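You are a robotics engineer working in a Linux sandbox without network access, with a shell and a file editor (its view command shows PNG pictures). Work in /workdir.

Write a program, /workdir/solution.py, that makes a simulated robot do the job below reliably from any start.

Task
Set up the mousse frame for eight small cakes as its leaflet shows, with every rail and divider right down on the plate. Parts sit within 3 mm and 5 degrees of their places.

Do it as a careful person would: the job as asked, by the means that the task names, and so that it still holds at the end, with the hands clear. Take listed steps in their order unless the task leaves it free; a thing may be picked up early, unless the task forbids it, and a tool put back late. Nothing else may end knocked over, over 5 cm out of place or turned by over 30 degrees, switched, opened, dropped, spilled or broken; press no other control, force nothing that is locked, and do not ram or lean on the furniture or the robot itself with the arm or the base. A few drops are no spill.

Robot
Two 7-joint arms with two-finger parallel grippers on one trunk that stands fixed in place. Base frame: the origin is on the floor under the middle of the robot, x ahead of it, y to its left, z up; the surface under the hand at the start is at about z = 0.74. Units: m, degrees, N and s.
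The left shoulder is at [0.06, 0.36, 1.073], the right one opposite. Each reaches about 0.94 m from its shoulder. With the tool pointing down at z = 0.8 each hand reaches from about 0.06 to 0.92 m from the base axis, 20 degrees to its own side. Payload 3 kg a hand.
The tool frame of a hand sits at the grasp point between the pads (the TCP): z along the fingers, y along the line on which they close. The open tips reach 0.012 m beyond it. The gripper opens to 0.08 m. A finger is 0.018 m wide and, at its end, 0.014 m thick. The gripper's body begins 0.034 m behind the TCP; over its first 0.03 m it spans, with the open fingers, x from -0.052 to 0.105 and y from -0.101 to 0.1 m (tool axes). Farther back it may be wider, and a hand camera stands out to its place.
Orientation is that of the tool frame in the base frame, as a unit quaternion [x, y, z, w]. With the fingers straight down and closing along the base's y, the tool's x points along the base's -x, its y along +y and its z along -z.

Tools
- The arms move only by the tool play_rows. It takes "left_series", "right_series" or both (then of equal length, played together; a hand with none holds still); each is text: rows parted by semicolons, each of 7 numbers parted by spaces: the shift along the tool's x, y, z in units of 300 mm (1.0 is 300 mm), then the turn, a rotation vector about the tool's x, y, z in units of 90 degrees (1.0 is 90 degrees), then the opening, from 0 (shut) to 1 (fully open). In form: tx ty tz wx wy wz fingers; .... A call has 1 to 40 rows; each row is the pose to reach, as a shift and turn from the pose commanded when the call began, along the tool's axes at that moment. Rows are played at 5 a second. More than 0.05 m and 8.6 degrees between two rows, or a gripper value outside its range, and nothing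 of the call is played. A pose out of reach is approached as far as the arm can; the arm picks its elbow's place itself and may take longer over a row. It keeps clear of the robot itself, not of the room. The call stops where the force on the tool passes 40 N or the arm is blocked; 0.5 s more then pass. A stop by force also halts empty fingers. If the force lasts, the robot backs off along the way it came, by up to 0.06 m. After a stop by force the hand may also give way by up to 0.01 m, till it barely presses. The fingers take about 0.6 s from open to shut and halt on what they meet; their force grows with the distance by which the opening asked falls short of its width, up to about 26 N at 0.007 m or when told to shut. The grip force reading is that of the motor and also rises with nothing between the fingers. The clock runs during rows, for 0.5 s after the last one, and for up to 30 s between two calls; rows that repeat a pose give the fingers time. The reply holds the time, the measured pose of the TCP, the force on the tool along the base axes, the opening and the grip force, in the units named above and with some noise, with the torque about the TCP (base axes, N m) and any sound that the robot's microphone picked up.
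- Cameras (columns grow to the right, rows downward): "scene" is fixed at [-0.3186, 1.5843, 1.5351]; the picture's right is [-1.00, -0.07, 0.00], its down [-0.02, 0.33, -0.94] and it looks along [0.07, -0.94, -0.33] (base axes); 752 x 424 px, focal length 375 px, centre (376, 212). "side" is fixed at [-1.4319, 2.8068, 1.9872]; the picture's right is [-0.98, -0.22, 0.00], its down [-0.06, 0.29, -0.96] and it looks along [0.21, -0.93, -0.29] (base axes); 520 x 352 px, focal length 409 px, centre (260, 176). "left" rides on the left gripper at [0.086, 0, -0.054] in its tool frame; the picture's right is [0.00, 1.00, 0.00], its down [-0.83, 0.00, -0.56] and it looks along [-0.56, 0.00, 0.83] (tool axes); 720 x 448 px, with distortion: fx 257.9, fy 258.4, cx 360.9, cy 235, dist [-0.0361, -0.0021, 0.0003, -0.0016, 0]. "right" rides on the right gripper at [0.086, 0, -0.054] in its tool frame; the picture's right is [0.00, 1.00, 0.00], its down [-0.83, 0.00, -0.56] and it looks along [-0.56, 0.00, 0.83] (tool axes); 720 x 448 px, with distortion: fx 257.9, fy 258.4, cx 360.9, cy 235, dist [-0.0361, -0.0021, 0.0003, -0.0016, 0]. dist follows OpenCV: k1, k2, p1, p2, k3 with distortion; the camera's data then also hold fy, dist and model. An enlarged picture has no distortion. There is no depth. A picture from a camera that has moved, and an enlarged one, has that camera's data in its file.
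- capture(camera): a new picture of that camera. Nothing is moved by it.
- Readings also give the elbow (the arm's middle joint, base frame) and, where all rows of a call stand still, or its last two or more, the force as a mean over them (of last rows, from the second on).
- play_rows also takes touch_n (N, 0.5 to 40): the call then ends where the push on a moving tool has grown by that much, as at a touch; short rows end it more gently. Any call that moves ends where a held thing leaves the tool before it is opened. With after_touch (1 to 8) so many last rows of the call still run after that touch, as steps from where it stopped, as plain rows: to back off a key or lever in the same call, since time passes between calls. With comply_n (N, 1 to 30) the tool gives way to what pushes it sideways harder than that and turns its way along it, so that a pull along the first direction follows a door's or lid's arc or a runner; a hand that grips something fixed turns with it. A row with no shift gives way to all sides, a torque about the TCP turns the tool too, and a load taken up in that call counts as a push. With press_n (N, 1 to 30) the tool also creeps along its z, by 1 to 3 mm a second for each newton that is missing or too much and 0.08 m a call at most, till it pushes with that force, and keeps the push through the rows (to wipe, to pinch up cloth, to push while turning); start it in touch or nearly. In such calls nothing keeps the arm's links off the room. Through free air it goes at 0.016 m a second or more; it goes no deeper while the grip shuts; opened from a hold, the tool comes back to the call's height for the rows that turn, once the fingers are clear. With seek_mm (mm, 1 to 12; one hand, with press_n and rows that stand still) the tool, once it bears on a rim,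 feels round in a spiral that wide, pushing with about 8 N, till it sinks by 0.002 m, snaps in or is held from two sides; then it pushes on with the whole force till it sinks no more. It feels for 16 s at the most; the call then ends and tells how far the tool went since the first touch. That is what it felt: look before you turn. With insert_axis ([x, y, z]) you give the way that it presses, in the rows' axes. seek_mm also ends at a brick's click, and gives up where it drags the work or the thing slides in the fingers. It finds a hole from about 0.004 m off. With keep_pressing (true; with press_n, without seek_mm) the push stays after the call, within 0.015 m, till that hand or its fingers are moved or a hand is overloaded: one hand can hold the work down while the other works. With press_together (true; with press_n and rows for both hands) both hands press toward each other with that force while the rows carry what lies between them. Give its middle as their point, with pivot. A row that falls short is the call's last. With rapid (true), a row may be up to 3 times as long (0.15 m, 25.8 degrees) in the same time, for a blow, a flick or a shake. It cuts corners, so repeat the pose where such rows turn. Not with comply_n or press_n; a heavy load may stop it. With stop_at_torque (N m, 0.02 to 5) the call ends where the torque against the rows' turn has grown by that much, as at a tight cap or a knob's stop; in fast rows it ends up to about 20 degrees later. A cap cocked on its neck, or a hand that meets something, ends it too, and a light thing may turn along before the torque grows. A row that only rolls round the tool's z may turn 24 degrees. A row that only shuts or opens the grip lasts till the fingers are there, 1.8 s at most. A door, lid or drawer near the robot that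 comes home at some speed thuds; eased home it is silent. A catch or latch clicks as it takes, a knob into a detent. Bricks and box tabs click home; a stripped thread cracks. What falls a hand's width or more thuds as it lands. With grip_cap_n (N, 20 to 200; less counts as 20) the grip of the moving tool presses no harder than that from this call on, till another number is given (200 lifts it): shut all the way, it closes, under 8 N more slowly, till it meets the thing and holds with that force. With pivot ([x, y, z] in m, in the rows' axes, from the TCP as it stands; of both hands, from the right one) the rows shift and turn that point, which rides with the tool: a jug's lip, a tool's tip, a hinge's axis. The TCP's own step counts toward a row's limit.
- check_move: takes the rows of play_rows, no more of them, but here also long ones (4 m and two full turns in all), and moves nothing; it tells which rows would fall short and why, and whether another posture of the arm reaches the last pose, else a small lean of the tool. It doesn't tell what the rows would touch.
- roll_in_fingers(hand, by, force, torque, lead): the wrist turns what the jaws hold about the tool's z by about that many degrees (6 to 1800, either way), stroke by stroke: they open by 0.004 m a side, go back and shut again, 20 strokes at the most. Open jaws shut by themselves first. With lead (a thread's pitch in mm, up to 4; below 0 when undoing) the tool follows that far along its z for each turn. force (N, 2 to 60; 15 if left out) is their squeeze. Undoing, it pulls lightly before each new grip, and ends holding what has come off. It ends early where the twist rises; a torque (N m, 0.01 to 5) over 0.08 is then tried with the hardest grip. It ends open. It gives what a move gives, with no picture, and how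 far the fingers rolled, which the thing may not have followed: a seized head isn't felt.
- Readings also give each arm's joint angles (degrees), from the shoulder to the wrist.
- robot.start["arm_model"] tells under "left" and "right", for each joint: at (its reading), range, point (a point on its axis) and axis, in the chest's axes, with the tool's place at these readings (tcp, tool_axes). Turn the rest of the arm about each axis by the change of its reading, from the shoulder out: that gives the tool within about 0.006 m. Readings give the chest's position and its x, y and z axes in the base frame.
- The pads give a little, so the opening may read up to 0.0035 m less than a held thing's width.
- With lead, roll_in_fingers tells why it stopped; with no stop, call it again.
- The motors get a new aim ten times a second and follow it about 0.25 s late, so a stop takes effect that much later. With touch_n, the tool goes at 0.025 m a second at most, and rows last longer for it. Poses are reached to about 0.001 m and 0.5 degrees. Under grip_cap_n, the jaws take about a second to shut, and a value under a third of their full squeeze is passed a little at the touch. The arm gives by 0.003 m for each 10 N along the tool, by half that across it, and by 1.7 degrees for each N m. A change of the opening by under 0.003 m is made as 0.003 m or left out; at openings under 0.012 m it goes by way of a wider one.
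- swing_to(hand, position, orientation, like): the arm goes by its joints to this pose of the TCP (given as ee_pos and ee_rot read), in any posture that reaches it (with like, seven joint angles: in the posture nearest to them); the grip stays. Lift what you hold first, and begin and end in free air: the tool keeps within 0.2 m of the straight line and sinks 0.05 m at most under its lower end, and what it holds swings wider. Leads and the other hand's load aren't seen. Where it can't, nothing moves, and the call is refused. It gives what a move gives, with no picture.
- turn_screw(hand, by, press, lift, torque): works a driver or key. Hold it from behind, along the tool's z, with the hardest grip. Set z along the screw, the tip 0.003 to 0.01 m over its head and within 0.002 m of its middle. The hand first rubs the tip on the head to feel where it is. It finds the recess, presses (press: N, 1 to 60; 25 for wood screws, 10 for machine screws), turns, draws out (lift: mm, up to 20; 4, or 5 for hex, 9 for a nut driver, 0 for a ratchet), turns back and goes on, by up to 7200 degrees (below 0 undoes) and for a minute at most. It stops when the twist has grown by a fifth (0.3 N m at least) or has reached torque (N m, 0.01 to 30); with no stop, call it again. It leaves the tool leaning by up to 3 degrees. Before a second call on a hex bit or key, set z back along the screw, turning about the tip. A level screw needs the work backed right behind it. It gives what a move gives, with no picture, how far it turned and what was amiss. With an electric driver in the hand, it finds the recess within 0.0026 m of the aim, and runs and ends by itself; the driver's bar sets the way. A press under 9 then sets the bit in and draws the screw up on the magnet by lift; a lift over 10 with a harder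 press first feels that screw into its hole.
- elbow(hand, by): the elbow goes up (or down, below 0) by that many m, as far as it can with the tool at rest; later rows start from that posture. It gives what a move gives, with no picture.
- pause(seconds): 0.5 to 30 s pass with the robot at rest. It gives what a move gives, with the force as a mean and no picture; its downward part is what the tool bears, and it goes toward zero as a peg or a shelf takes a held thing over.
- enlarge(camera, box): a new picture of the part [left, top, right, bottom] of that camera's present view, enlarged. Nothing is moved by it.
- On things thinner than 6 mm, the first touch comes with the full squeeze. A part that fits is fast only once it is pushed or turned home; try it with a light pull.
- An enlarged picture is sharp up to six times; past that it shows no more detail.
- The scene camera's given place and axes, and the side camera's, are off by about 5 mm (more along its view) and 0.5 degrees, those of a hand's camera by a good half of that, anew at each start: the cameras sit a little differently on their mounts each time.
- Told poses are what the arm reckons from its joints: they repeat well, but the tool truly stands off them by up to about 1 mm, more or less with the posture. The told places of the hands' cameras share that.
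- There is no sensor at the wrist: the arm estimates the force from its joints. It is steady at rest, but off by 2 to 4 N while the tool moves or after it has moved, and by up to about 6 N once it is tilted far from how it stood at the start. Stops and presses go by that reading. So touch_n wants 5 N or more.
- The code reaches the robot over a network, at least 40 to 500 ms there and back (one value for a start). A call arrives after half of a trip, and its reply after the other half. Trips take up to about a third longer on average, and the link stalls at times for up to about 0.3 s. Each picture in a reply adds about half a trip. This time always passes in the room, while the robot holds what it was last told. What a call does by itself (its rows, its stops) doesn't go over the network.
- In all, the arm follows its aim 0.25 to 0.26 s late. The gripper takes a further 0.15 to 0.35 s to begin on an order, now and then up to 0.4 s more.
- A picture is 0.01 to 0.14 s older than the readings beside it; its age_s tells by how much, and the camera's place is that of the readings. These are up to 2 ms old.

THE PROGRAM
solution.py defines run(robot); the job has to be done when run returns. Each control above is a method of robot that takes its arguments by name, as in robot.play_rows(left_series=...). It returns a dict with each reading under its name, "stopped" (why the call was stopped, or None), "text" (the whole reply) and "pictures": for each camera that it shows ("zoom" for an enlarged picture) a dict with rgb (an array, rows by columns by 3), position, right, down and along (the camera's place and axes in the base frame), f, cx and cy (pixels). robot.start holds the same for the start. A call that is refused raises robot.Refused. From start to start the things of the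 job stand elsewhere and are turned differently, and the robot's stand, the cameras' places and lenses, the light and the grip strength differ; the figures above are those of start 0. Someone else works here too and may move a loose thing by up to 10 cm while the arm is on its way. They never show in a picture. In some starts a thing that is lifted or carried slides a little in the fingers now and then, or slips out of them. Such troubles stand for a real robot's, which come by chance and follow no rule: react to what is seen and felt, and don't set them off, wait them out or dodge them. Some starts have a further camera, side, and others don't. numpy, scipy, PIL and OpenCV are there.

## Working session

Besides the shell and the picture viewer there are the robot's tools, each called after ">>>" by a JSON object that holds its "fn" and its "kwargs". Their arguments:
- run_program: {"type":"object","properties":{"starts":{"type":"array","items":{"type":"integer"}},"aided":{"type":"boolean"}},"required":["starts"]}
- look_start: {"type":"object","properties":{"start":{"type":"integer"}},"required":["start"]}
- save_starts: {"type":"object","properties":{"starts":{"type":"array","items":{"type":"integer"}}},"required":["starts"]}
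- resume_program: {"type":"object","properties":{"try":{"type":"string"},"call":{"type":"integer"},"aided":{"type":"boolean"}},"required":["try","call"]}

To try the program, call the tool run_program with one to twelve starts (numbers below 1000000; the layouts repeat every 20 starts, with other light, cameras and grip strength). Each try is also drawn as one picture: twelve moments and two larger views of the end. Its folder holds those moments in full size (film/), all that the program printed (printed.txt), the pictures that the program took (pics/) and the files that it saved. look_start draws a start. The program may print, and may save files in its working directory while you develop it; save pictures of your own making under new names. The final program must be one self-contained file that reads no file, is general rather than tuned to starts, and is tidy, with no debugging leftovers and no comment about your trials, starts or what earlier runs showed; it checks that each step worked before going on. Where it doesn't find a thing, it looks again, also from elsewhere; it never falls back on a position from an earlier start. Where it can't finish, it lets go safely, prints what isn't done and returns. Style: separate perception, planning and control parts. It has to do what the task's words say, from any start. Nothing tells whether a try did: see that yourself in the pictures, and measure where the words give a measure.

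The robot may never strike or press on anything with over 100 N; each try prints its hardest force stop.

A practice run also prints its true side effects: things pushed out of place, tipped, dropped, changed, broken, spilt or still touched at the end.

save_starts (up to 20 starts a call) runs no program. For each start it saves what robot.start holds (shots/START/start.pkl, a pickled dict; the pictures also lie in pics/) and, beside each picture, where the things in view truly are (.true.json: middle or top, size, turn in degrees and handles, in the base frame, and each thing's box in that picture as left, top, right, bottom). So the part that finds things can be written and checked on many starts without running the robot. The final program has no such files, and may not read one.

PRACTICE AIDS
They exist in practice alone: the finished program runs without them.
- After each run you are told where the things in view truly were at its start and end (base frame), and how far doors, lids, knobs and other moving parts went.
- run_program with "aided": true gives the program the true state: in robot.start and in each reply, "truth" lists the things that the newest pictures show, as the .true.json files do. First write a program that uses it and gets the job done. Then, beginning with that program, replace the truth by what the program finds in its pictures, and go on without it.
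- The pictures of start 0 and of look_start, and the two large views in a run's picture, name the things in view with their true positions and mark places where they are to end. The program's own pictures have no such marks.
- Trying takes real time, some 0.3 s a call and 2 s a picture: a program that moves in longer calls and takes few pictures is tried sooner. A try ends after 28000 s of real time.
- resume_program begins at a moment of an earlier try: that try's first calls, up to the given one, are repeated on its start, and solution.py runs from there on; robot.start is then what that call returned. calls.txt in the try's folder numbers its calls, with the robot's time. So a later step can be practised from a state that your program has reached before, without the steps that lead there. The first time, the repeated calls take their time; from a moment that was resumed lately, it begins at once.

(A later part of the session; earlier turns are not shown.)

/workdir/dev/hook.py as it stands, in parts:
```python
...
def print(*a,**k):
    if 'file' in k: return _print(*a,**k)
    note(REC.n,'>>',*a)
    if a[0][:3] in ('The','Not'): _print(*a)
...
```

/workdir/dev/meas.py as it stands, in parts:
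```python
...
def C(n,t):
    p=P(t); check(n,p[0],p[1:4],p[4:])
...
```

View /workdir/dev/a.png

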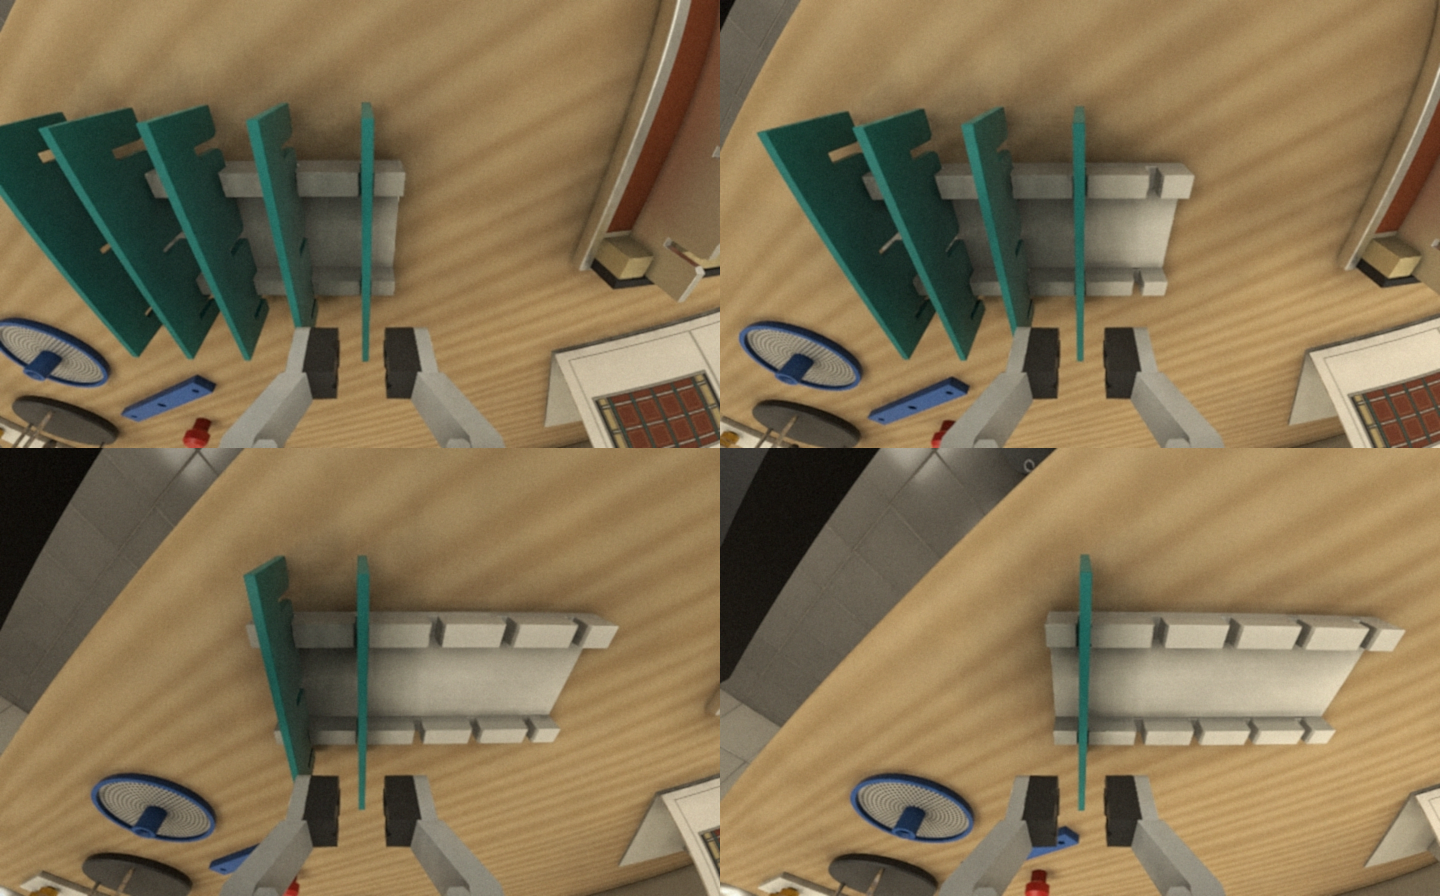

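>>> {"fn": "run_program", "kwargs": {"starts": [48213,90517,31296,77041,65482,12839,54670,83925,27108,69354,40763,15587]}}

```text
start 48213: the program ran to its end; ended at 305 s after 209 calls; force stops 0; side effects: none; picture: runs/029_start48213/film.png
truly, at the start (base frame, m): mousse frame plate middle [0.461, -0.038, 0.754], turned -41.0 degrees; long silver rail middle [0.519, 0.275, 0.766], turned 20.0 degrees; long silver rail middle [0.532, 0.241, 0.766], turned 20.0 degrees; long silver rail middle [0.544, 0.207, 0.766], turned 20.0 degrees; teal divider middle [0.466, -0.23, 0.766], turned 9.0 degrees; teal divider middle [0.471, -0.265, 0.766], turned 9.0 degrees; teal divider middle [0.477, -0.301, 0.766], turned 9.0 degrees; teal divider middle [0.483, -0.336, 0.766], turned 9.0 degrees; teal divider middle [0.488, -0.372, 0.766], turned 9.0 degrees; short drying rack middle [0.477, -0.301, 0.749], turned -81.0 degrees; long drying rack middle [0.532, 0.241, 0.749], turned -70.0 degrees; frame leaflet middle [0.776, 0.064, 0.873], turned -90.0 degrees; strainer disc middle [0.41, -0.6, 0.752], turned -90.0 degrees; blue bridge bar middle [0.525, -0.58, 0.744], turned -90.0 degrees; red knob middle [0.59, -0.6, 0.754], turned 90.0 degrees
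truly, at the end (base frame, m): mousse frame plate middle [0.461, -0.038, 0.754], turned -41.0 degrees; long silver rail middle [0.495, 0.001, 0.769], turned -41.0 degrees; long silver rail middle [0.427, -0.078, 0.769], turned -41.0 degrees; long silver rail middle [0.461, -0.038, 0.769], turned -41.0 degrees; teal divider middle [0.461, -0.038, 0.769], turned 49.0 degrees; teal divider middle [0.425, -0.006, 0.769], turned 49.0 degrees; teal divider middle [0.497, -0.07, 0.769], turned 49.0 degrees; teal divider middle [0.389, 0.026, 0.769], turned 49.0 degrees; teal divider middle [0.533, -0.102, 0.769], turned 49.0 degrees; short drying rack middle [0.476, -0.294, 0.749], turned -81.0 degrees; long drying rack middle [0.531, 0.241, 0.749], turned -70.0 degrees; blue bridge bar middle [0.525, -0.58, 0.744], turned -90.0 degrees; strainer disc middle [0.41, -0.6, 0.752], turned -90.0 degrees; red knob middle [0.59, -0.6, 0.754], turned 90.0 degrees
The frame is set up.

start 90517: the program ran to its end; ended at 301 s after 209 calls; force stops 0; side effects: none; picture: runs/029_start90517/film.png
truly, at the start (base frame, m): mousse frame plate middle [0.558, 0.021, 0.754], turned -180.0 degrees; long silver rail middle [0.6, 0.244, 0.766], turned -30.0 degrees; long silver rail middle [0.582, 0.213, 0.766], turned -30.0 degrees; long silver rail middle [0.564, 0.182, 0.766], turned -30.0 degrees; teal divider middle [0.48, -0.175, 0.766], turned -24.0 degrees; teal divider middle [0.465, -0.208, 0.766], turned -24.0 degrees; teal divider middle [0.45, -0.241, 0.766], turned -24.0 degrees; teal divider middle [0.435, -0.274, 0.766], turned -24.0 degrees; teal divider middle [0.42, -0.306, 0.766], turned -24.0 degrees; long drying rack middle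 [0.582, 0.213, 0.749], turned -120.0 degrees; short drying rack middle [0.45, -0.241, 0.749], turned -114.0 degrees; blue bridge bar middle [0.575, -0.53, 0.744], turned -90.0 degrees; frame leaflet middle [0.877, 0.106, 0.873], turned -80.0 degrees; strainer disc middle [0.46, -0.55, 0.752], turned -90.0 degrees; red knob middle [0.64, -0.55, 0.754], turned 90.0 degrees
truly, at the end (base frame, m): mousse frame plate middle [0.558, 0.021, 0.754], turned -180.0 degrees; long silver rail middle [0.558, 0.073, 0.769], turned 0.0 degrees; long silver rail middle [0.559, -0.031, 0.769], turned 0.0 degrees; long silver rail middle [0.558, 0.021, 0.769], turned 0.0 degrees; teal divider middle [0.558, 0.021, 0.769], turned 90.0 degrees; teal divider middle [0.606, 0.021, 0.769], turned 90.0 degrees; teal divider middle [0.511, 0.021, 0.769], turned 90.0 degrees; teal divider middle [0.654, 0.021, 0.769], turned 90.0 degrees; teal divider middle [0.462, 0.02, 0.769], turned 90.0 degrees; strainer disc middle [0.46, -0.55, 0.752], turned -90.0 degrees; short drying rack middle [0.45, -0.241, 0.749], turned -114.0 degrees; blue bridge bar middle [0.575, -0.53, 0.744], turned -90.0 degrees; red knob middle [0.64, -0.55, 0.754], turned 90.0 degrees; long drying rack middle [0.582, 0.213, 0.749], turned -120.0 degrees; glaze depositor middle [0.505, -0.74, 0.842], turned -90.0 degrees
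The frame is set up.

start 31296: the program ran to its end; ended at 467 s after 282 calls; force stops 0; side effects: none; picture: runs/029_start31296/film.png
truly, at the start (base frame, m): mousse frame plate middle [0.433, 0.012, 0.754], turned 39.0 degrees; long silver rail middle [0.506, 0.313, 0.766], turned -18.0 degrees; long silver rail middle [0.494, 0.279, 0.766], turned -18.0 degrees; long silver rail middle [0.483, 0.244, 0.766], turned -18.0 degrees; teal divider middle [0.415, -0.214, 0.766], turned -33.0 degrees; teal divider middle [0.395, -0.244, 0.766], turned -33.0 degrees; teal divider middle [0.376, -0.274, 0.766], turned -33.0 degrees; teal divider middle [0.356, -0.304, 0.766], turned -33.0 degrees; teal divider middle [0.336, -0.334, 0.766], turned -33.0 degrees; red knob middle [0.54, -0.55, 0.754], turned 90.0 degrees; blue bridge bar middle [0.475, -0.53, 0.744], turned -90.0 degrees; short drying rack middle [0.376, -0.274, 0.749], turned -123.0 degrees; strainer disc middle [0.36, -0.55, 0.752], turned -90.0 degrees; long drying rack middle [0.494, 0.279, 0.749], turned -108.0 degrees; frame leaflet middle [0.764, 0.119, 0.873], turned -99.0 degrees
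truly, at the end (base frame, m): mousse frame plate middle [0.433, 0.012, 0.754], turned 39.0 degrees; long silver rail middle [0.4, 0.053, 0.769], turned 39.0 degrees; long silver rail middle [0.466, -0.028, 0.769], turned 39.0 degrees; long silver rail middle [0.433, 0.013, 0.769], turned 39.0 degrees; teal divider middle [0.433, 0.012, 0.769], turned -51.0 degrees; teal divider middle [0.47, 0.042, 0.769], turned -51.0 degrees; teal divider middle [0.395, -0.018, 0.769], turned -51.0 degrees; teal divider middle [0.507, 0.073, 0.769], turned -51.0 degrees; teal divider middle [0.359, -0.048, 0.769], turned -51.0 degrees; long drying rack middle [0.494, 0.278, 0.749], turned -108.0 degrees; blue bridge bar middle [0.475, -0.53, 0.744], turned -90.0 degrees; short drying rack middle [0.375, -0.274, 0.749], turned -123.0 degrees; red knob middle [0.54, -0.55, 0.754], turned 90.0 degrees; strainer disc middle [0.36, -0.55, 0.752], turned -90.0 degrees; glaze depositor middle [0.405, -0.74, 0.842], turned -90.0 degrees
inner divider: the divider slipped out of the fingers
outer divider: the divider slipped out of the fingers
The frame is set up.

start 77041: the program ran to its end; ended at 272 s after 212 calls; force stops 0; side effects: none; picture: runs/029_start77041/film.png
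truly, at the start (base frame, m): mousse frame plate middle [0.435, 0.083, 0.754], turned 5.0 degrees; long silver rail middle [0.368, 0.322, 0.766], turned 25.0 degrees; long silver rail middle [0.383, 0.29, 0.766], turned 25.0 degrees; long silver rail middle [0.399, 0.257, 0.766], turned 25.0 degrees; teal divider middle [0.508, -0.074, 0.766], turned 36.0 degrees; teal divider middle [0.53, -0.103, 0.766], turned 36.0 degrees; teal divider middle [0.551, -0.132, 0.766], turned 36.0 degrees; teal divider middle [0.572, -0.161, 0.766], turned 36.0 degrees; teal divider middle [0.594, -0.19, 0.766], turned 36.0 degrees; short drying rack middle [0.551, -0.132, 0.749], turned -54.0 degrees; blue bridge bar middle [0.475, -0.43, 0.744], turned -90.0 degrees; red knob middle [0.54, -0.45, 0.754], turned 90.0 degrees; long drying rack middle [0.383, 0.29, 0.749], turned -65.0 degrees; strainer disc middle [0.36, -0.45, 0.752], turned -90.0 degrees; frame leaflet middle [0.793, 0.077, 0.873], turned -95.0 degrees
truly, at the end (base frame, m): mousse frame plate middle [0.435, 0.083, 0.754], turned 5.0 degrees; long silver rail middle [0.43, 0.135, 0.769], turned 5.0 degrees; long silver rail middle [0.439, 0.031, 0.769], turned 5.0 degrees; long silver rail middle [0.434, 0.083, 0.769], turned 5.0 degrees; teal divider middle [0.434, 0.083, 0.769], turned 95.0 degrees; teal divider middle [0.387, 0.079, 0.769], turned 95.0 degrees; teal divider middle [0.482, 0.087, 0.769], turned 95.0 degrees; teal divider middle [0.339, 0.075, 0.769], turned 95.0 degrees; teal divider middle [0.53, 0.091, 0.769], turned 95.0 degrees; blue bridge bar middle [0.475, -0.43, 0.744], turned -90.0 degrees; red knob middle [0.54, -0.45, 0.754], turned 90.0 degrees; strainer disc middle [0.36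, -0.45, 0.752], turned -90.0 degrees; long drying rack middle [0.383, 0.29, 0.749], turned -65.0 degrees; glaze depositor middle [0.405, -0.64, 0.842], turned -90.0 degrees; short drying rack middle [0.551, -0.132, 0.749], turned -54.0 degrees
The frame is set up.

start 65482: the program ran to its end; ended at 317 s after 230 calls; force stops 0; side effects: none; picture: runs/029_start65482/film.png
truly, at the start (base frame, m): mousse frame plate middle [0.465, 0.078, 0.754], turned -27.0 degrees; long silver rail middle [0.525, 0.373, 0.766], turned -21.0 degrees; long silver rail middle [0.512, 0.34, 0.766], turned -21.0 degrees; long silver rail middle [0.5, 0.306, 0.766], turned -21.0 degrees; teal divider middle [0.411, -0.097, 0.766], turned 1.0 degrees; teal divider middle [0.412, -0.133, 0.766], turned 1.0 degrees; teal divider middle [0.413, -0.169, 0.766], turned 1.0 degrees; teal divider middle [0.414, -0.205, 0.766], turned 1.0 degrees; teal divider middle [0.415, -0.241, 0.766], turned 1.0 degrees; short drying rack middle [0.413, -0.169, 0.749], turned -89.0 degrees; frame leaflet middle [0.776, -0.016, 0.873], turned -83.0 degrees; long drying rack middle [0.512, 0.34, 0.749], turned -111.0 degrees; blue bridge bar middle [0.475, -0.48, 0.744], turned -90.0 degrees; red knob middle [0.54, -0.5, 0.754], turned 90.0 degrees; strainer disc middle [0.36, -0.5, 0.752], turned -90.0 degrees
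truly, at the end (base frame, m): mousse frame plate middle [0.465, 0.077, 0.754], turned -27.0 degrees; long silver rail middle [0.488, 0.124, 0.769], turned -27.0 degrees; long silver rail middle [0.442, 0.031, 0.769], turned -27.0 degrees; long silver rail middle [0.465, 0.077, 0.769], turned -27.0 degrees; teal divider middle [0.465, 0.077, 0.769], turned 63.0 degrees; teal divider middle [0.422, 0.099, 0.769], turned 63.0 degrees; teal divider middle [0.508, 0.055, 0.769], turned 63.0 degrees; teal divider middle [0.379, 0.12, 0.769], turned 63.0 degrees; teal divider middle [0.55, 0.034, 0.769], turned 63.0 degrees; blue bridge bar middle [0.475, -0.48, 0.744], turned -90.0 degrees; long drying rack middle [0.512, 0.341, 0.749], turned -112.0 degrees; red knob middle [0.54, -0.5, 0.754], turned 90.0 degrees; strainer disc middle [0.36, -0.5, 0.752], turned -90.0 degrees; glaze depositor middle [0.405, -0.69, 0.842], turned -90.0 degrees; short drying rack middle [0.413, -0.166, 0.749], turned -89.0 degrees
outer divider: the divider slipped out of the fingers
The frame is set up.

start 12839: the program ran to its end; ended at 303 s after 211 calls; force stops 0; side effects: none; picture: runs/029_start12839/film.png
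truly, at the start (base frame, m): mousse frame plate middle [0.595, 0.009, 0.754], turned 24.0 degrees; long silver rail middle [0.503, 0.274, 0.766], turned 26.0 degrees; long silver rail middle [0.519, 0.241, 0.766], turned 26.0 degrees; long silver rail middle [0.535, 0.209, 0.766], turned 26.0 degrees; teal divider middle [0.776, -0.095, 0.766], turned 10.0 degrees; teal divider middle [0.783, -0.13, 0.766], turned 10.0 degrees; teal divider middle [0.789, -0.166, 0.766], turned 10.0 degrees; teal divider middle [0.796, -0.201, 0.766], turned 10.0 degrees; teal divider middle [0.802, -0.236, 0.766], turned 10.0 degrees; long drying rack middle [0.519, 0.241, 0.749], turned -64.0 degrees; short drying rack middle [0.789, -0.166, 0.749], turned -80.0 degrees
truly, at the end (base frame, m): mousse frame plate middle [0.595, 0.009, 0.754], turned 24.0 degrees; long silver rail middle [0.575, 0.057, 0.769], turned 24.0 degrees; long silver rail middle [0.617, -0.038, 0.769], turned 24.0 degrees; long silver rail middle [0.596, 0.009, 0.769], turned 24.0 degrees; teal divider middle [0.596, 0.009, 0.769], turned 114.0 degrees; teal divider middle [0.552, -0.01, 0.769], turned 114.0 degrees; teal divider middle [0.64, 0.029, 0.769], turned 114.0 degrees; teal divider middle [0.508, -0.029, 0.769], turned 114.0 degrees; teal divider middle [0.684, 0.048, 0.769], turned 114.0 degrees; long drying rack middle [0.519, 0.241, 0.749], turned -64.0 degrees
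The frame is set up.

start 54670: the program ran to its end; ended at 332 s after 252 calls; force stops 0; side effects: none; picture: runs/029_start54670/film.png
truly, at the start (base frame, m): mousse frame plate middle [0.557, 0.1, 0.754], turned 82.0 degrees; long silver rail middle [0.549, 0.392, 0.766], turned 21.0 degrees; long silver rail middle [0.561, 0.359, 0.766], turned 21.0 degrees; long silver rail middle [0.574, 0.325, 0.766], turned 21.0 degrees; teal divider middle [0.41, -0.103, 0.766], turned 38.0 degrees; teal divider middle [0.432, -0.131, 0.766], turned 38.0 degrees; teal divider middle [0.454, -0.16, 0.766], turned 38.0 degrees; teal divider middle [0.477, -0.188, 0.766], turned 38.0 degrees; teal divider middle [0.499, -0.217, 0.766], turned 38.0 degrees; long drying rack middle [0.561, 0.359, 0.749], turned -69.0 degrees; red knob middle [0.59, -0.45, 0.754], turned 90.0 degrees; blue bridge bar middle [0.525, -0.43, 0.744], turned -90.0 degrees; short drying rack middle [0.454, -0.16, 0.749], turned -52.0 degrees; frame leaflet middle [0.818, 0.031, 0.873], turned -75.0 degrees; strainer disc middle [0.41, -0.45, 0.752], turned -90.0 degrees
truly, at the end (base frame, m): mousse frame plate middle [0.557, 0.1, 0.754], turned 82.0 degrees; long silver rail middle [0.506, 0.107, 0.769], turned -98.0 degrees; long silver rail middle [0.609, 0.093, 0.769], turned -98.0 degrees; long silver rail middle [0.557, 0.1, 0.769], turned -98.0 degrees; teal divider middle [0.557, 0.1, 0.769], turned -8.0 degrees; teal divider middle [0.564, 0.148, 0.769], turned -8.0 degrees; teal divider middle [0.551, 0.052, 0.769], turned -7.0 degrees; teal divider middle [0.57, 0.195, 0.769], turned -8.0 degrees; teal divider middle [0.545, 0.005, 0.769], turned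 -7.0 degrees; strainer disc middle [0.41, -0.45, 0.752], turned -90.0 degrees; blue bridge bar middle [0.525, -0.43, 0.744], turned -90.0 degrees; long drying rack middle [0.561, 0.359, 0.749], turned -69.0 degrees; red knob middle [0.59, -0.45, 0.754], turned 90.0 degrees; glaze depositor middle [0.455, -0.64, 0.842], turned -90.0 degrees; short drying rack middle [0.454, -0.159, 0.749], turned -52.0 degrees
middle divider: the divider slipped out of the fingers
The frame is set up.

start 83925: the program ran to its end; ended at 321 s after 223 calls; force stops 0; side effects: none; picture: runs/029_start83925/film.png
truly, at the start (base frame, m): mousse frame plate middle [0.536, 0.062, 0.754], turned 93.0 degrees; long silver rail middle [0.416, 0.353, 0.766], turned 17.0 degrees; long silver rail middle [0.426, 0.319, 0.766], turned 17.0 degrees; long silver rail middle [0.437, 0.284, 0.766], turned 17.0 degrees; teal divider middle [0.337, -0.122, 0.766], turned 26.0 degrees; teal divider middle [0.352, -0.154, 0.766], turned 26.0 degrees; teal divider middle [0.368, -0.187, 0.766], turned 26.0 degrees; teal divider middle [0.384, -0.219, 0.766], turned 26.0 degrees; teal divider middle [0.4, -0.251, 0.766], turned 26.0 degrees; frame leaflet middle [0.758, -0.068, 0.873], turned -83.0 degrees; long drying rack middle [0.426, 0.319, 0.749], turned -73.0 degrees; short drying rack middle [0.368, -0.187, 0.749], turned -64.0 degrees; red knob middle [0.54, -0.5, 0.754], turned 90.0 degrees; blue bridge bar middle [0.475, -0.48, 0.744], turned -90.0 degrees
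truly, at the end (base frame, m): mousse frame plate middle [0.536, 0.062, 0.754], turned 93.0 degrees; long silver rail middle [0.484, 0.06, 0.769], turned -87.0 degrees; long silver rail middle [0.587, 0.064, 0.769], turned -87.0 degrees; long silver rail middle [0.536, 0.062, 0.769], turned -87.0 degrees; teal divider middle [0.536, 0.062, 0.769], turned 3.0 degrees; teal divider middle [0.534, 0.11, 0.769], turned 3.0 degrees; teal divider middle [0.538, 0.014, 0.769], turned 3.0 degrees; teal divider middle [0.531, 0.158, 0.769], turned 3.0 degrees; teal divider middle [0.54, -0.033, 0.769], turned 2.0 degrees; long drying rack middle [0.426, 0.319, 0.749], turned -73.0 degrees; blue bridge bar middle [0.475, -0.48, 0.744], turned -90.0 degrees; red knob middle [0.54, -0.5, 0.754], turned 90.0 degrees; strainer disc middle [0.36, -0.5, 0.752], turned -90.0 degrees; short drying rack middle [0.368, -0.187, 0.749], turned -64.0 degrees; glaze depositor middle [0.405, -0.69, 0.842], turned -90.0 degrees
The frame is set up.

start 27108: the program ran to its end; ended at 413 s after 254 calls; force stops 0; side effects: none; picture: runs/029_start27108/film.png
truly, at the start (base frame, m): mousse frame plate middle [0.457, 0.145, 0.754], turned 18.0 degrees; long silver rail middle [0.446, 0.423, 0.766], turned -20.0 degrees; long silver rail middle [0.434, 0.389, 0.766], turned -20.0 degrees; long silver rail middle [0.422, 0.355, 0.766], turned -20.0 degrees; teal divider middle [0.527, -0.068, 0.766], turned 31.0 degrees; teal divider middle [0.546, -0.099, 0.766], turned 31.0 degrees; teal divider middle [0.564, -0.13, 0.766], turned 31.0 degrees; teal divider middle [0.583, -0.161, 0.766], turned 31.0 degrees; teal divider middle [0.601, -0.192, 0.766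], turned 31.0 degrees; short drying rack middle [0.564, -0.13, 0.749], turned -59.0 degrees; long drying rack middle [0.434, 0.389, 0.749], turned -110.0 degrees; frame leaflet middle [0.734, 0.199, 0.873], turned -87.0 degrees; red knob middle [0.54, -0.45, 0.754], turned 90.0 degrees; blue bridge bar middle [0.475, -0.43, 0.744], turned -90.0 degrees
truly, at the end (base frame, m): mousse frame plate middle [0.457, 0.145, 0.754], turned 18.0 degrees; long silver rail middle [0.44, 0.194, 0.769], turned 18.0 degrees; long silver rail middle [0.473, 0.095, 0.769], turned 18.0 degrees; long silver rail middle [0.457, 0.144, 0.769], turned 18.0 degrees; teal divider middle [0.457, 0.145, 0.769], turned 108.0 degrees; teal divider middle [0.412, 0.13, 0.769], turned 109.0 degrees; teal divider middle [0.502, 0.16, 0.769], turned -71.0 degrees; teal divider middle [0.366, 0.114, 0.769], turned 108.0 degrees; teal divider middle [0.548, 0.175, 0.769], turned 108.0 degrees; long drying rack middle [0.434, 0.389, 0.749], turned -110.0 degrees; blue bridge bar middle [0.475, -0.43, 0.744], turned -90.0 degrees; red knob middle [0.54, -0.45, 0.754], turned 90.0 degrees; strainer disc middle [0.36, -0.45, 0.752], turned -90.0 degrees; glaze depositor middle [0.405, -0.64, 0.842], turned -90.0 degrees; frame leaflet middle [0.734, 0.199, 0.873], turned -87.0 degrees; short drying rack middle [0.563, -0.129, 0.749], turned -59.0 degrees
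inner divider: the divider slipped out of the fingers
The frame is set up.

start 69354: the program ran to its end; ended at 278 s after 212 calls; force stops 0; side effects: none; picture: runs/029_start69354/film.png
truly, at the start (base frame, m): mousse frame plate middle [0.484, 0.022, 0.754], turned 176.0 degrees; long silver rail middle [0.548, 0.269, 0.766], turned 9.0 degrees; long silver rail middle [0.554, 0.233, 0.766], turned 9.0 degrees; long silver rail middle [0.559, 0.198, 0.766], turned 9.0 degrees; teal divider middle [0.534, -0.205, 0.766], turned -2.0 degrees; teal divider middle [0.532, -0.241, 0.766], turned -2.0 degrees; teal divider middle [0.531, -0.277, 0.766], turned -2.0 degrees; teal divider middle [0.529, -0.313, 0.766], turned -2.0 degrees; teal divider middle [0.528, -0.349, 0.766], turned -2.0 degrees; frame leaflet middle [0.837, -0.012, 0.873], turned -90.0 degrees; long drying rack middle [0.554, 0.233, 0.749], turned -81.0 degrees; short drying rack middle [0.531, -0.277, 0.749], turned -92.0 degrees; red knob middle [0.59, -0.55, 0.754], turned 90.0 degrees; blue bridge bar middle [0.525, -0.53, 0.744], turned -90.0 degrees; strainer disc middle [0.41, -0.55, 0.752], turned -90.0 degrees
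truly, at the end (base frame, m): mousse frame plate middle [0.484, 0.022, 0.754], turned 176.0 degrees; long silver rail middle [0.488, 0.074, 0.769], turned -4.0 degrees; long silver rail middle [0.481, -0.029, 0.769], turned -4.0 degrees; long silver rail middle [0.484, 0.022, 0.769], turned -4.0 degrees; teal divider middle [0.484, 0.022, 0.769], turned 86.0 degrees; teal divider middle [0.436, 0.026, 0.769], turned 86.0 degrees; teal divider middle [0.532, 0.019, 0.769], turned 86.0 degrees; teal divider middle [0.388, 0.029, 0.769], turned 86.0 degrees; teal divider middle [0.58, 0.015, 0.769], turned 86.0 degrees; short drying rack middle [0.531, -0.276, 0.749], turned -92.0 degrees; blue bridge bar middle [0.525, -0.53, 0.744], turned -90.0 degrees; strainer disc middle [0.41, -0.55, 0.752], turned -90.0 degrees; red knob middle [0.59, -0.55, 0.754], turned 90.0 degrees; long drying rack middle [0.554, 0.233, 0.749], turned -81.0 degrees; glaze depositor middle [0.455, -0.74, 0.842], turned -90.0 degrees
The frame is set up.

start 40763: the program ran to its end; ended at 328 s after 211 calls; force stops 0; side effects: none; picture: runs/029_start40763/film.png
truly, at the start (base frame, m): mousse frame plate middle [0.496, 0.049, 0.754], turned -172.0 degrees; long silver rail middle [0.466, 0.274, 0.766], turned 5.0 degrees; long silver rail middle [0.469, 0.238, 0.766], turned 5.0 degrees; long silver rail middle [0.473, 0.203, 0.766], turned 5.0 degrees; teal divider middle [0.512, -0.113, 0.766], turned 26.0 degrees; teal divider middle [0.528, -0.145, 0.766], turned 26.0 degrees; teal divider middle [0.543, -0.177, 0.766], turned 26.0 degrees; teal divider middle [0.559, -0.21, 0.766], turned 26.0 degrees; teal divider middle [0.575, -0.242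, 0.766], turned 26.0 degrees; short drying rack middle [0.543, -0.177, 0.749], turned -64.0 degrees; long drying rack middle [0.469, 0.238, 0.749], turned -85.0 degrees; frame leaflet middle [0.789, 0.115, 0.873], turned -92.0 degrees; red knob middle [0.59, -0.5, 0.754], turned 90.0 degrees; blue bridge bar middle [0.525, -0.48, 0.744], turned -90.0 degrees
truly, at the end (base frame, m): mousse frame plate middle [0.496, 0.049, 0.754], turned -172.0 degrees; long silver rail middle [0.488, 0.1, 0.769], turned 8.0 degrees; long silver rail middle [0.504, -0.002, 0.769], turned 8.0 degrees; long silver rail middle [0.496, 0.049, 0.769], turned 8.0 degrees; teal divider middle [0.496, 0.049, 0.769], turned 99.0 degrees; teal divider middle [0.449, 0.042, 0.769], turned 99.0 degrees; teal divider middle [0.543, 0.056, 0.769], turned 99.0 degrees; teal divider middle [0.401, 0.035, 0.769], turned 99.0 degrees; teal divider middle [0.591, 0.063, 0.769], turned 98.0 degrees; blue bridge bar middle [0.525, -0.48, 0.744], turned -90.0 degrees; strainer disc middle [0.41, -0.5, 0.752], turned -90.0 degrees; red knob middle [0.59, -0.5, 0.754], turned 90.0 degrees; long drying rack middle [0.469, 0.238, 0.749], turned -85.0 degrees; glaze depositor middle [0.455, -0.69, 0.842], turned -90.0 degrees; short drying rack middle [0.543, -0.177, 0.749], turned -64.0 degrees
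The frame is set up.

start 15587: the program ran to its end; ended at 382 s after 253 calls; force stops 0; side effects: none; picture: runs/029_start15587/film.png
truly, at the start (base frame, m): mousse frame plate middle [0.504, 0.056, 0.754], turned -24.0 degrees; long silver rail middle [0.606, 0.315, 0.766], turned 6.0 degrees; long silver rail middle [0.61, 0.279, 0.766], turned 6.0 degrees; long silver rail middle [0.614, 0.243, 0.766], turned 6.0 degrees; teal divider middle [0.498, -0.159, 0.766], turned 1.0 degrees; teal divider middle [0.498, -0.195, 0.766], turned 1.0 degrees; teal divider middle [0.499, -0.231, 0.766], turned 1.0 degrees; teal divider middle [0.5, -0.267, 0.766], turned 1.0 degrees; teal divider middle [0.5, -0.303, 0.766], turned 1.0 degrees; long drying rack middle [0.61, 0.279, 0.749], turned -84.0 degrees; short drying rack middle [0.499, -0.231, 0.749], turned -89.0 degrees; blue bridge bar middle [0.575, -0.48, 0.744], turned -90.0 degrees; red knob middle [0.64, -0.5, 0.754], turned 90.0 degrees; frame leaflet middle [0.801, -0.02, 0.873], turned -82.0 degrees; strainer disc middle [0.46, -0.5, 0.752], turned -90.0 degrees
truly, at the end (base frame, m): mousse frame plate middle [0.504, 0.056, 0.754], turned -24.0 degrees; long silver rail middle [0.524, 0.104, 0.769], turned -24.0 degrees; long silver rail middle [0.483, 0.008, 0.769], turned -24.0 degrees; long silver rail middle [0.504, 0.056, 0.769], turned -24.0 degrees; teal divider middle [0.504, 0.056, 0.769], turned 66.0 degrees; teal divider middle [0.46, 0.076, 0.769], turned -114.0 degrees; teal divider middle [0.548, 0.037, 0.769], turned 66.0 degrees; teal divider middle [0.415, 0.095, 0.769], turned 66.0 degrees; teal divider middle [0.591, 0.018, 0.769], turned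 66.0 degrees; strainer disc middle [0.46, -0.5, 0.752], turned -90.0 degrees; blue bridge bar middle [0.575, -0.48, 0.744], turned -90.0 degrees; short drying rack middle [0.499, -0.23, 0.749], turned -89.0 degrees; red knob middle [0.64, -0.5, 0.754], turned 90.0 degrees; long drying rack middle [0.61, 0.279, 0.749], turned -84.0 degrees; glaze depositor middle [0.505, -0.69, 0.842], turned -90.0 degrees
inner divider: the divider slipped out of the fingers
The frame is set up.
```

```bash
cd /workdir/dev; cat > meas3.py <<'EOF'
from meas import C
C(48213,".461 -.038 -41 .495 .001 -41 .427 -.078 -41 .461 -.038 -41 .461 -.038 49 .425 -.006 49 .497 -.07 49 .389 .026 49 .533 -.102 49")
C(90517,".558 .021 -180 .558 .073 0 .559 -.031 0 .558 .021 0 .558 .021 90 .606 .021 90 .511 .021 90 .654 .021 90 .462 .02 90")
C(31296,".433 .012 39 .4 .053 39 .466 -.028 39 .433 .013 39 .433 .012 -51 .47 .042 -51 .395 -.018 -51 .507 .073 -51 .359 -.048 -51")
C(77041,".435 .083 5 .43 .135 5 .439 .031 5 .434 .083 5 .434 .083 95 .387 .079 95 .482 .087 95 .339 .075 95 .53 .091 95")
C(65482,".465 .077 -27 .488 .124 -27 .442 .031 -27 .465 .077 -27 .465 .077 63 .422 .099 63 .508 .055 63 .379 .12 63 .55 .034 63")
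C(12839,".595 .009 24 .575 .057 24 .617 -.038 24 .596 .009 24 .596 .009 114 .552 -.01 114 .64 .029 114 .508 -.029 114 .684 .048 114")
C(54670,".557 .1 82 .506 .107 -98 .609 .093 -98 .557 .1 -98 .557 .1 -8 .564 .148 -8 .551 .052 -7 .57 .195 -8 .545 .005 -7")
C(83925,".536 .062 93 .484 .06 -87 .587 .064 -87 .536 .062 -87 .536 .062 3 .534 .11 3 .538 .014 3 .531 .158 3 .54 -.033 2")
C(27108,".457 .145 18 .44 .194 18 .473 .095 18 .457 .144 18 .457 .145 108 .412 .13 109 .502 .16 -71 .366 .114 108 .548 .175 108")
C(69354,".484 .022 176 .488 .074 -4 .481 -.029 -4 .484 .022 -4 .484 .022 86 .436 .026 86 .532 .019 86 .388 .029 86 .58 .015 86")
C(40763,".496 .049 -172 .488 .1 8 .504 -.002 8 .496 .049 8 .496 .049 99 .449 .042 99 .543 .056 99 .401 .035 99 .591 .063 98")
C(15587,".504 .056 -24 .524 .104 -24 .483 .008 -24 .504 .056 -24 .504 .056 66 .46 .076 -114 .548 .037 66 .415 .095 66 .591 .018 66")
EOF
python3 meas3.py
cd /workdir; cmp solution.py runs/029_start15587/solution.py && cmp solution.py runs/027_start210/solution.py && echo "solution.py is the tried file"
python3 - <<'EOF'
import ast,re,glob,collections,cv2,numpy as np
src=open('/workdir/solution.py').read(); t=ast.parse(src)
names=[n.name for n in ast.walk(t) if isinstance(n,(ast.FunctionDef,ast.ClassDef))]
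names+=[x.id for n in t.body if isinstance(n,ast.Assign) for g in n.targets for x in ast.walk(g) if isinstance(x,ast.Name)]
print('unused:',[n for n in set(names) if len(re.findall(r'\b'+n+r'\b',src))<2])
print('long lines:',sum(len(l)>100 for l in src.splitlines()),'| suspicious:',re.findall(r'\bopen\(|truth|pickle|imwrite|np\.load|TODO|debug',src))
slips={p.split('/')[-2]:open(p).read().count('slipped') for p in glob.glob('/workdir/runs/02[789]_*/printed.txt')}
print(len(slips),'tries;',sum(slips.values()),'slips in',sum(v>0 for v in slips.values()),'tries')
print(collections.Counter(l.split(': ')[-1] for p in glob.glob('/workdir/runs/02[789]_*/printed.txt') for l in open(p).read().splitlines()))
ims=[]
for s in ('31296','54670','27108','15587'):
    ps=[p for p in sorted(glob.glob(f'/workdir/runs/029_start{s}/pics/*.png')) if 'zoom' not in p]
    ims.append(cv2.imread(ps[-2]))
cv2.imwrite('/workdir/dev/a.png',np.vstack([np.hstack(ims[:2]),np.hstack(ims[2:])]))
EOF
```

```text
48213 worst 1.1 mm, 0 deg
90517 worst 1.0 mm, 0 deg
31296 worst 1.0 mm, 0 deg
77041 worst 1.0 mm, 0 deg
65482 worst 0.9 mm, 0 deg
12839 worst 1.3 mm, 0 deg
54670 worst 1.4 mm, 1 deg
83925 worst 1.3 mm, 1 deg
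27108 worst 1.4 mm, 1 deg
69354 worst 1.1 mm, 0 deg
40763 worst 0.9 mm, 1 deg
15587 worst 1.3 mm, 0 deg
solution.py is the tried file
unused: []
long lines: 0 | suspicious: []
32 tries; 12 slips in 10 tries
Counter({'The frame is set up.': 32, 'the divider slipped out of the fingers': 11, 'the rail slipped out of the fingers': 1})
```

View /workdir/dev/a.png

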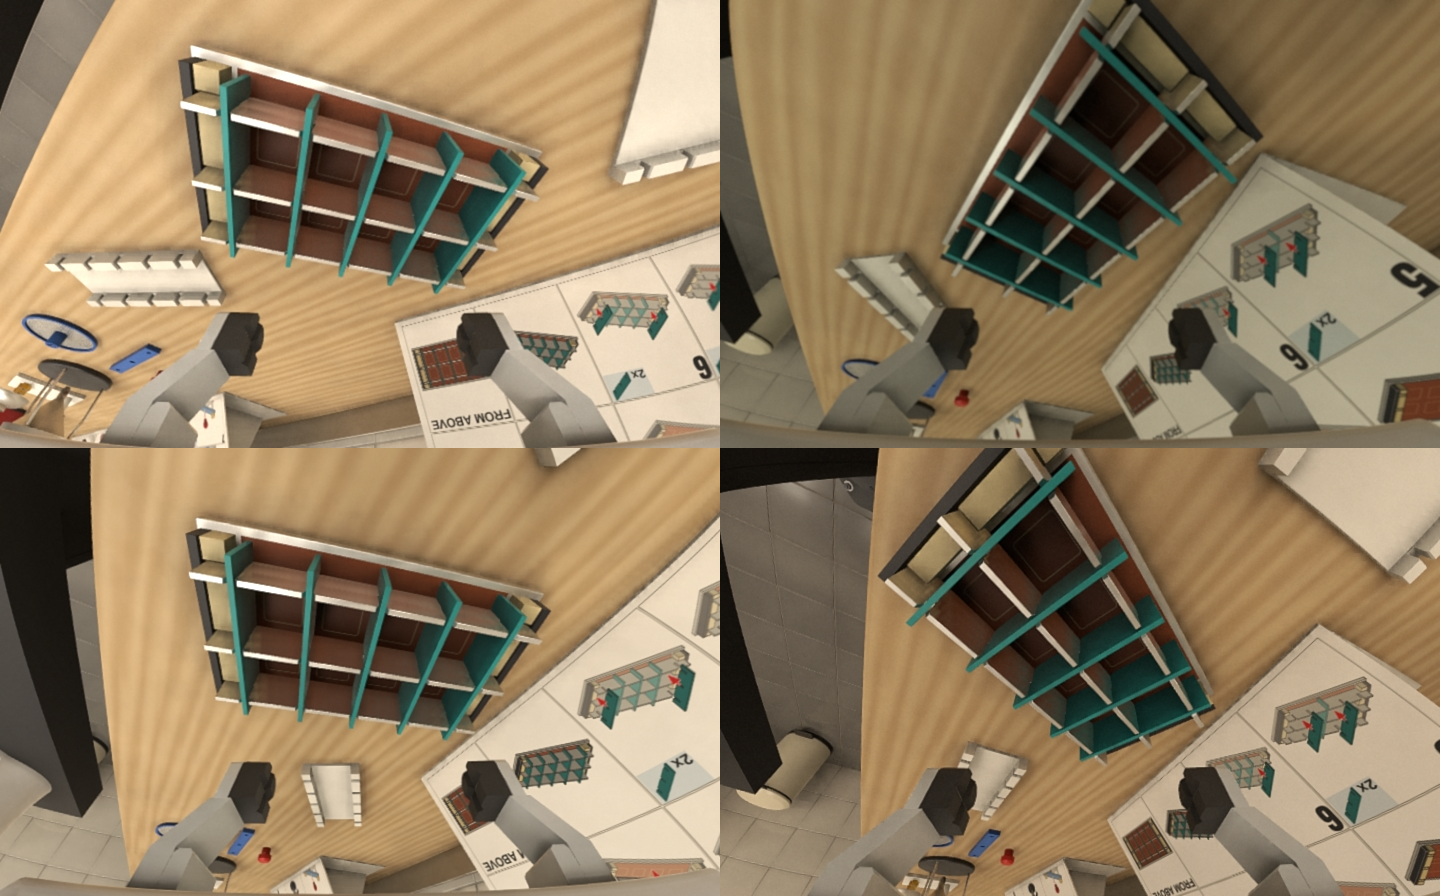

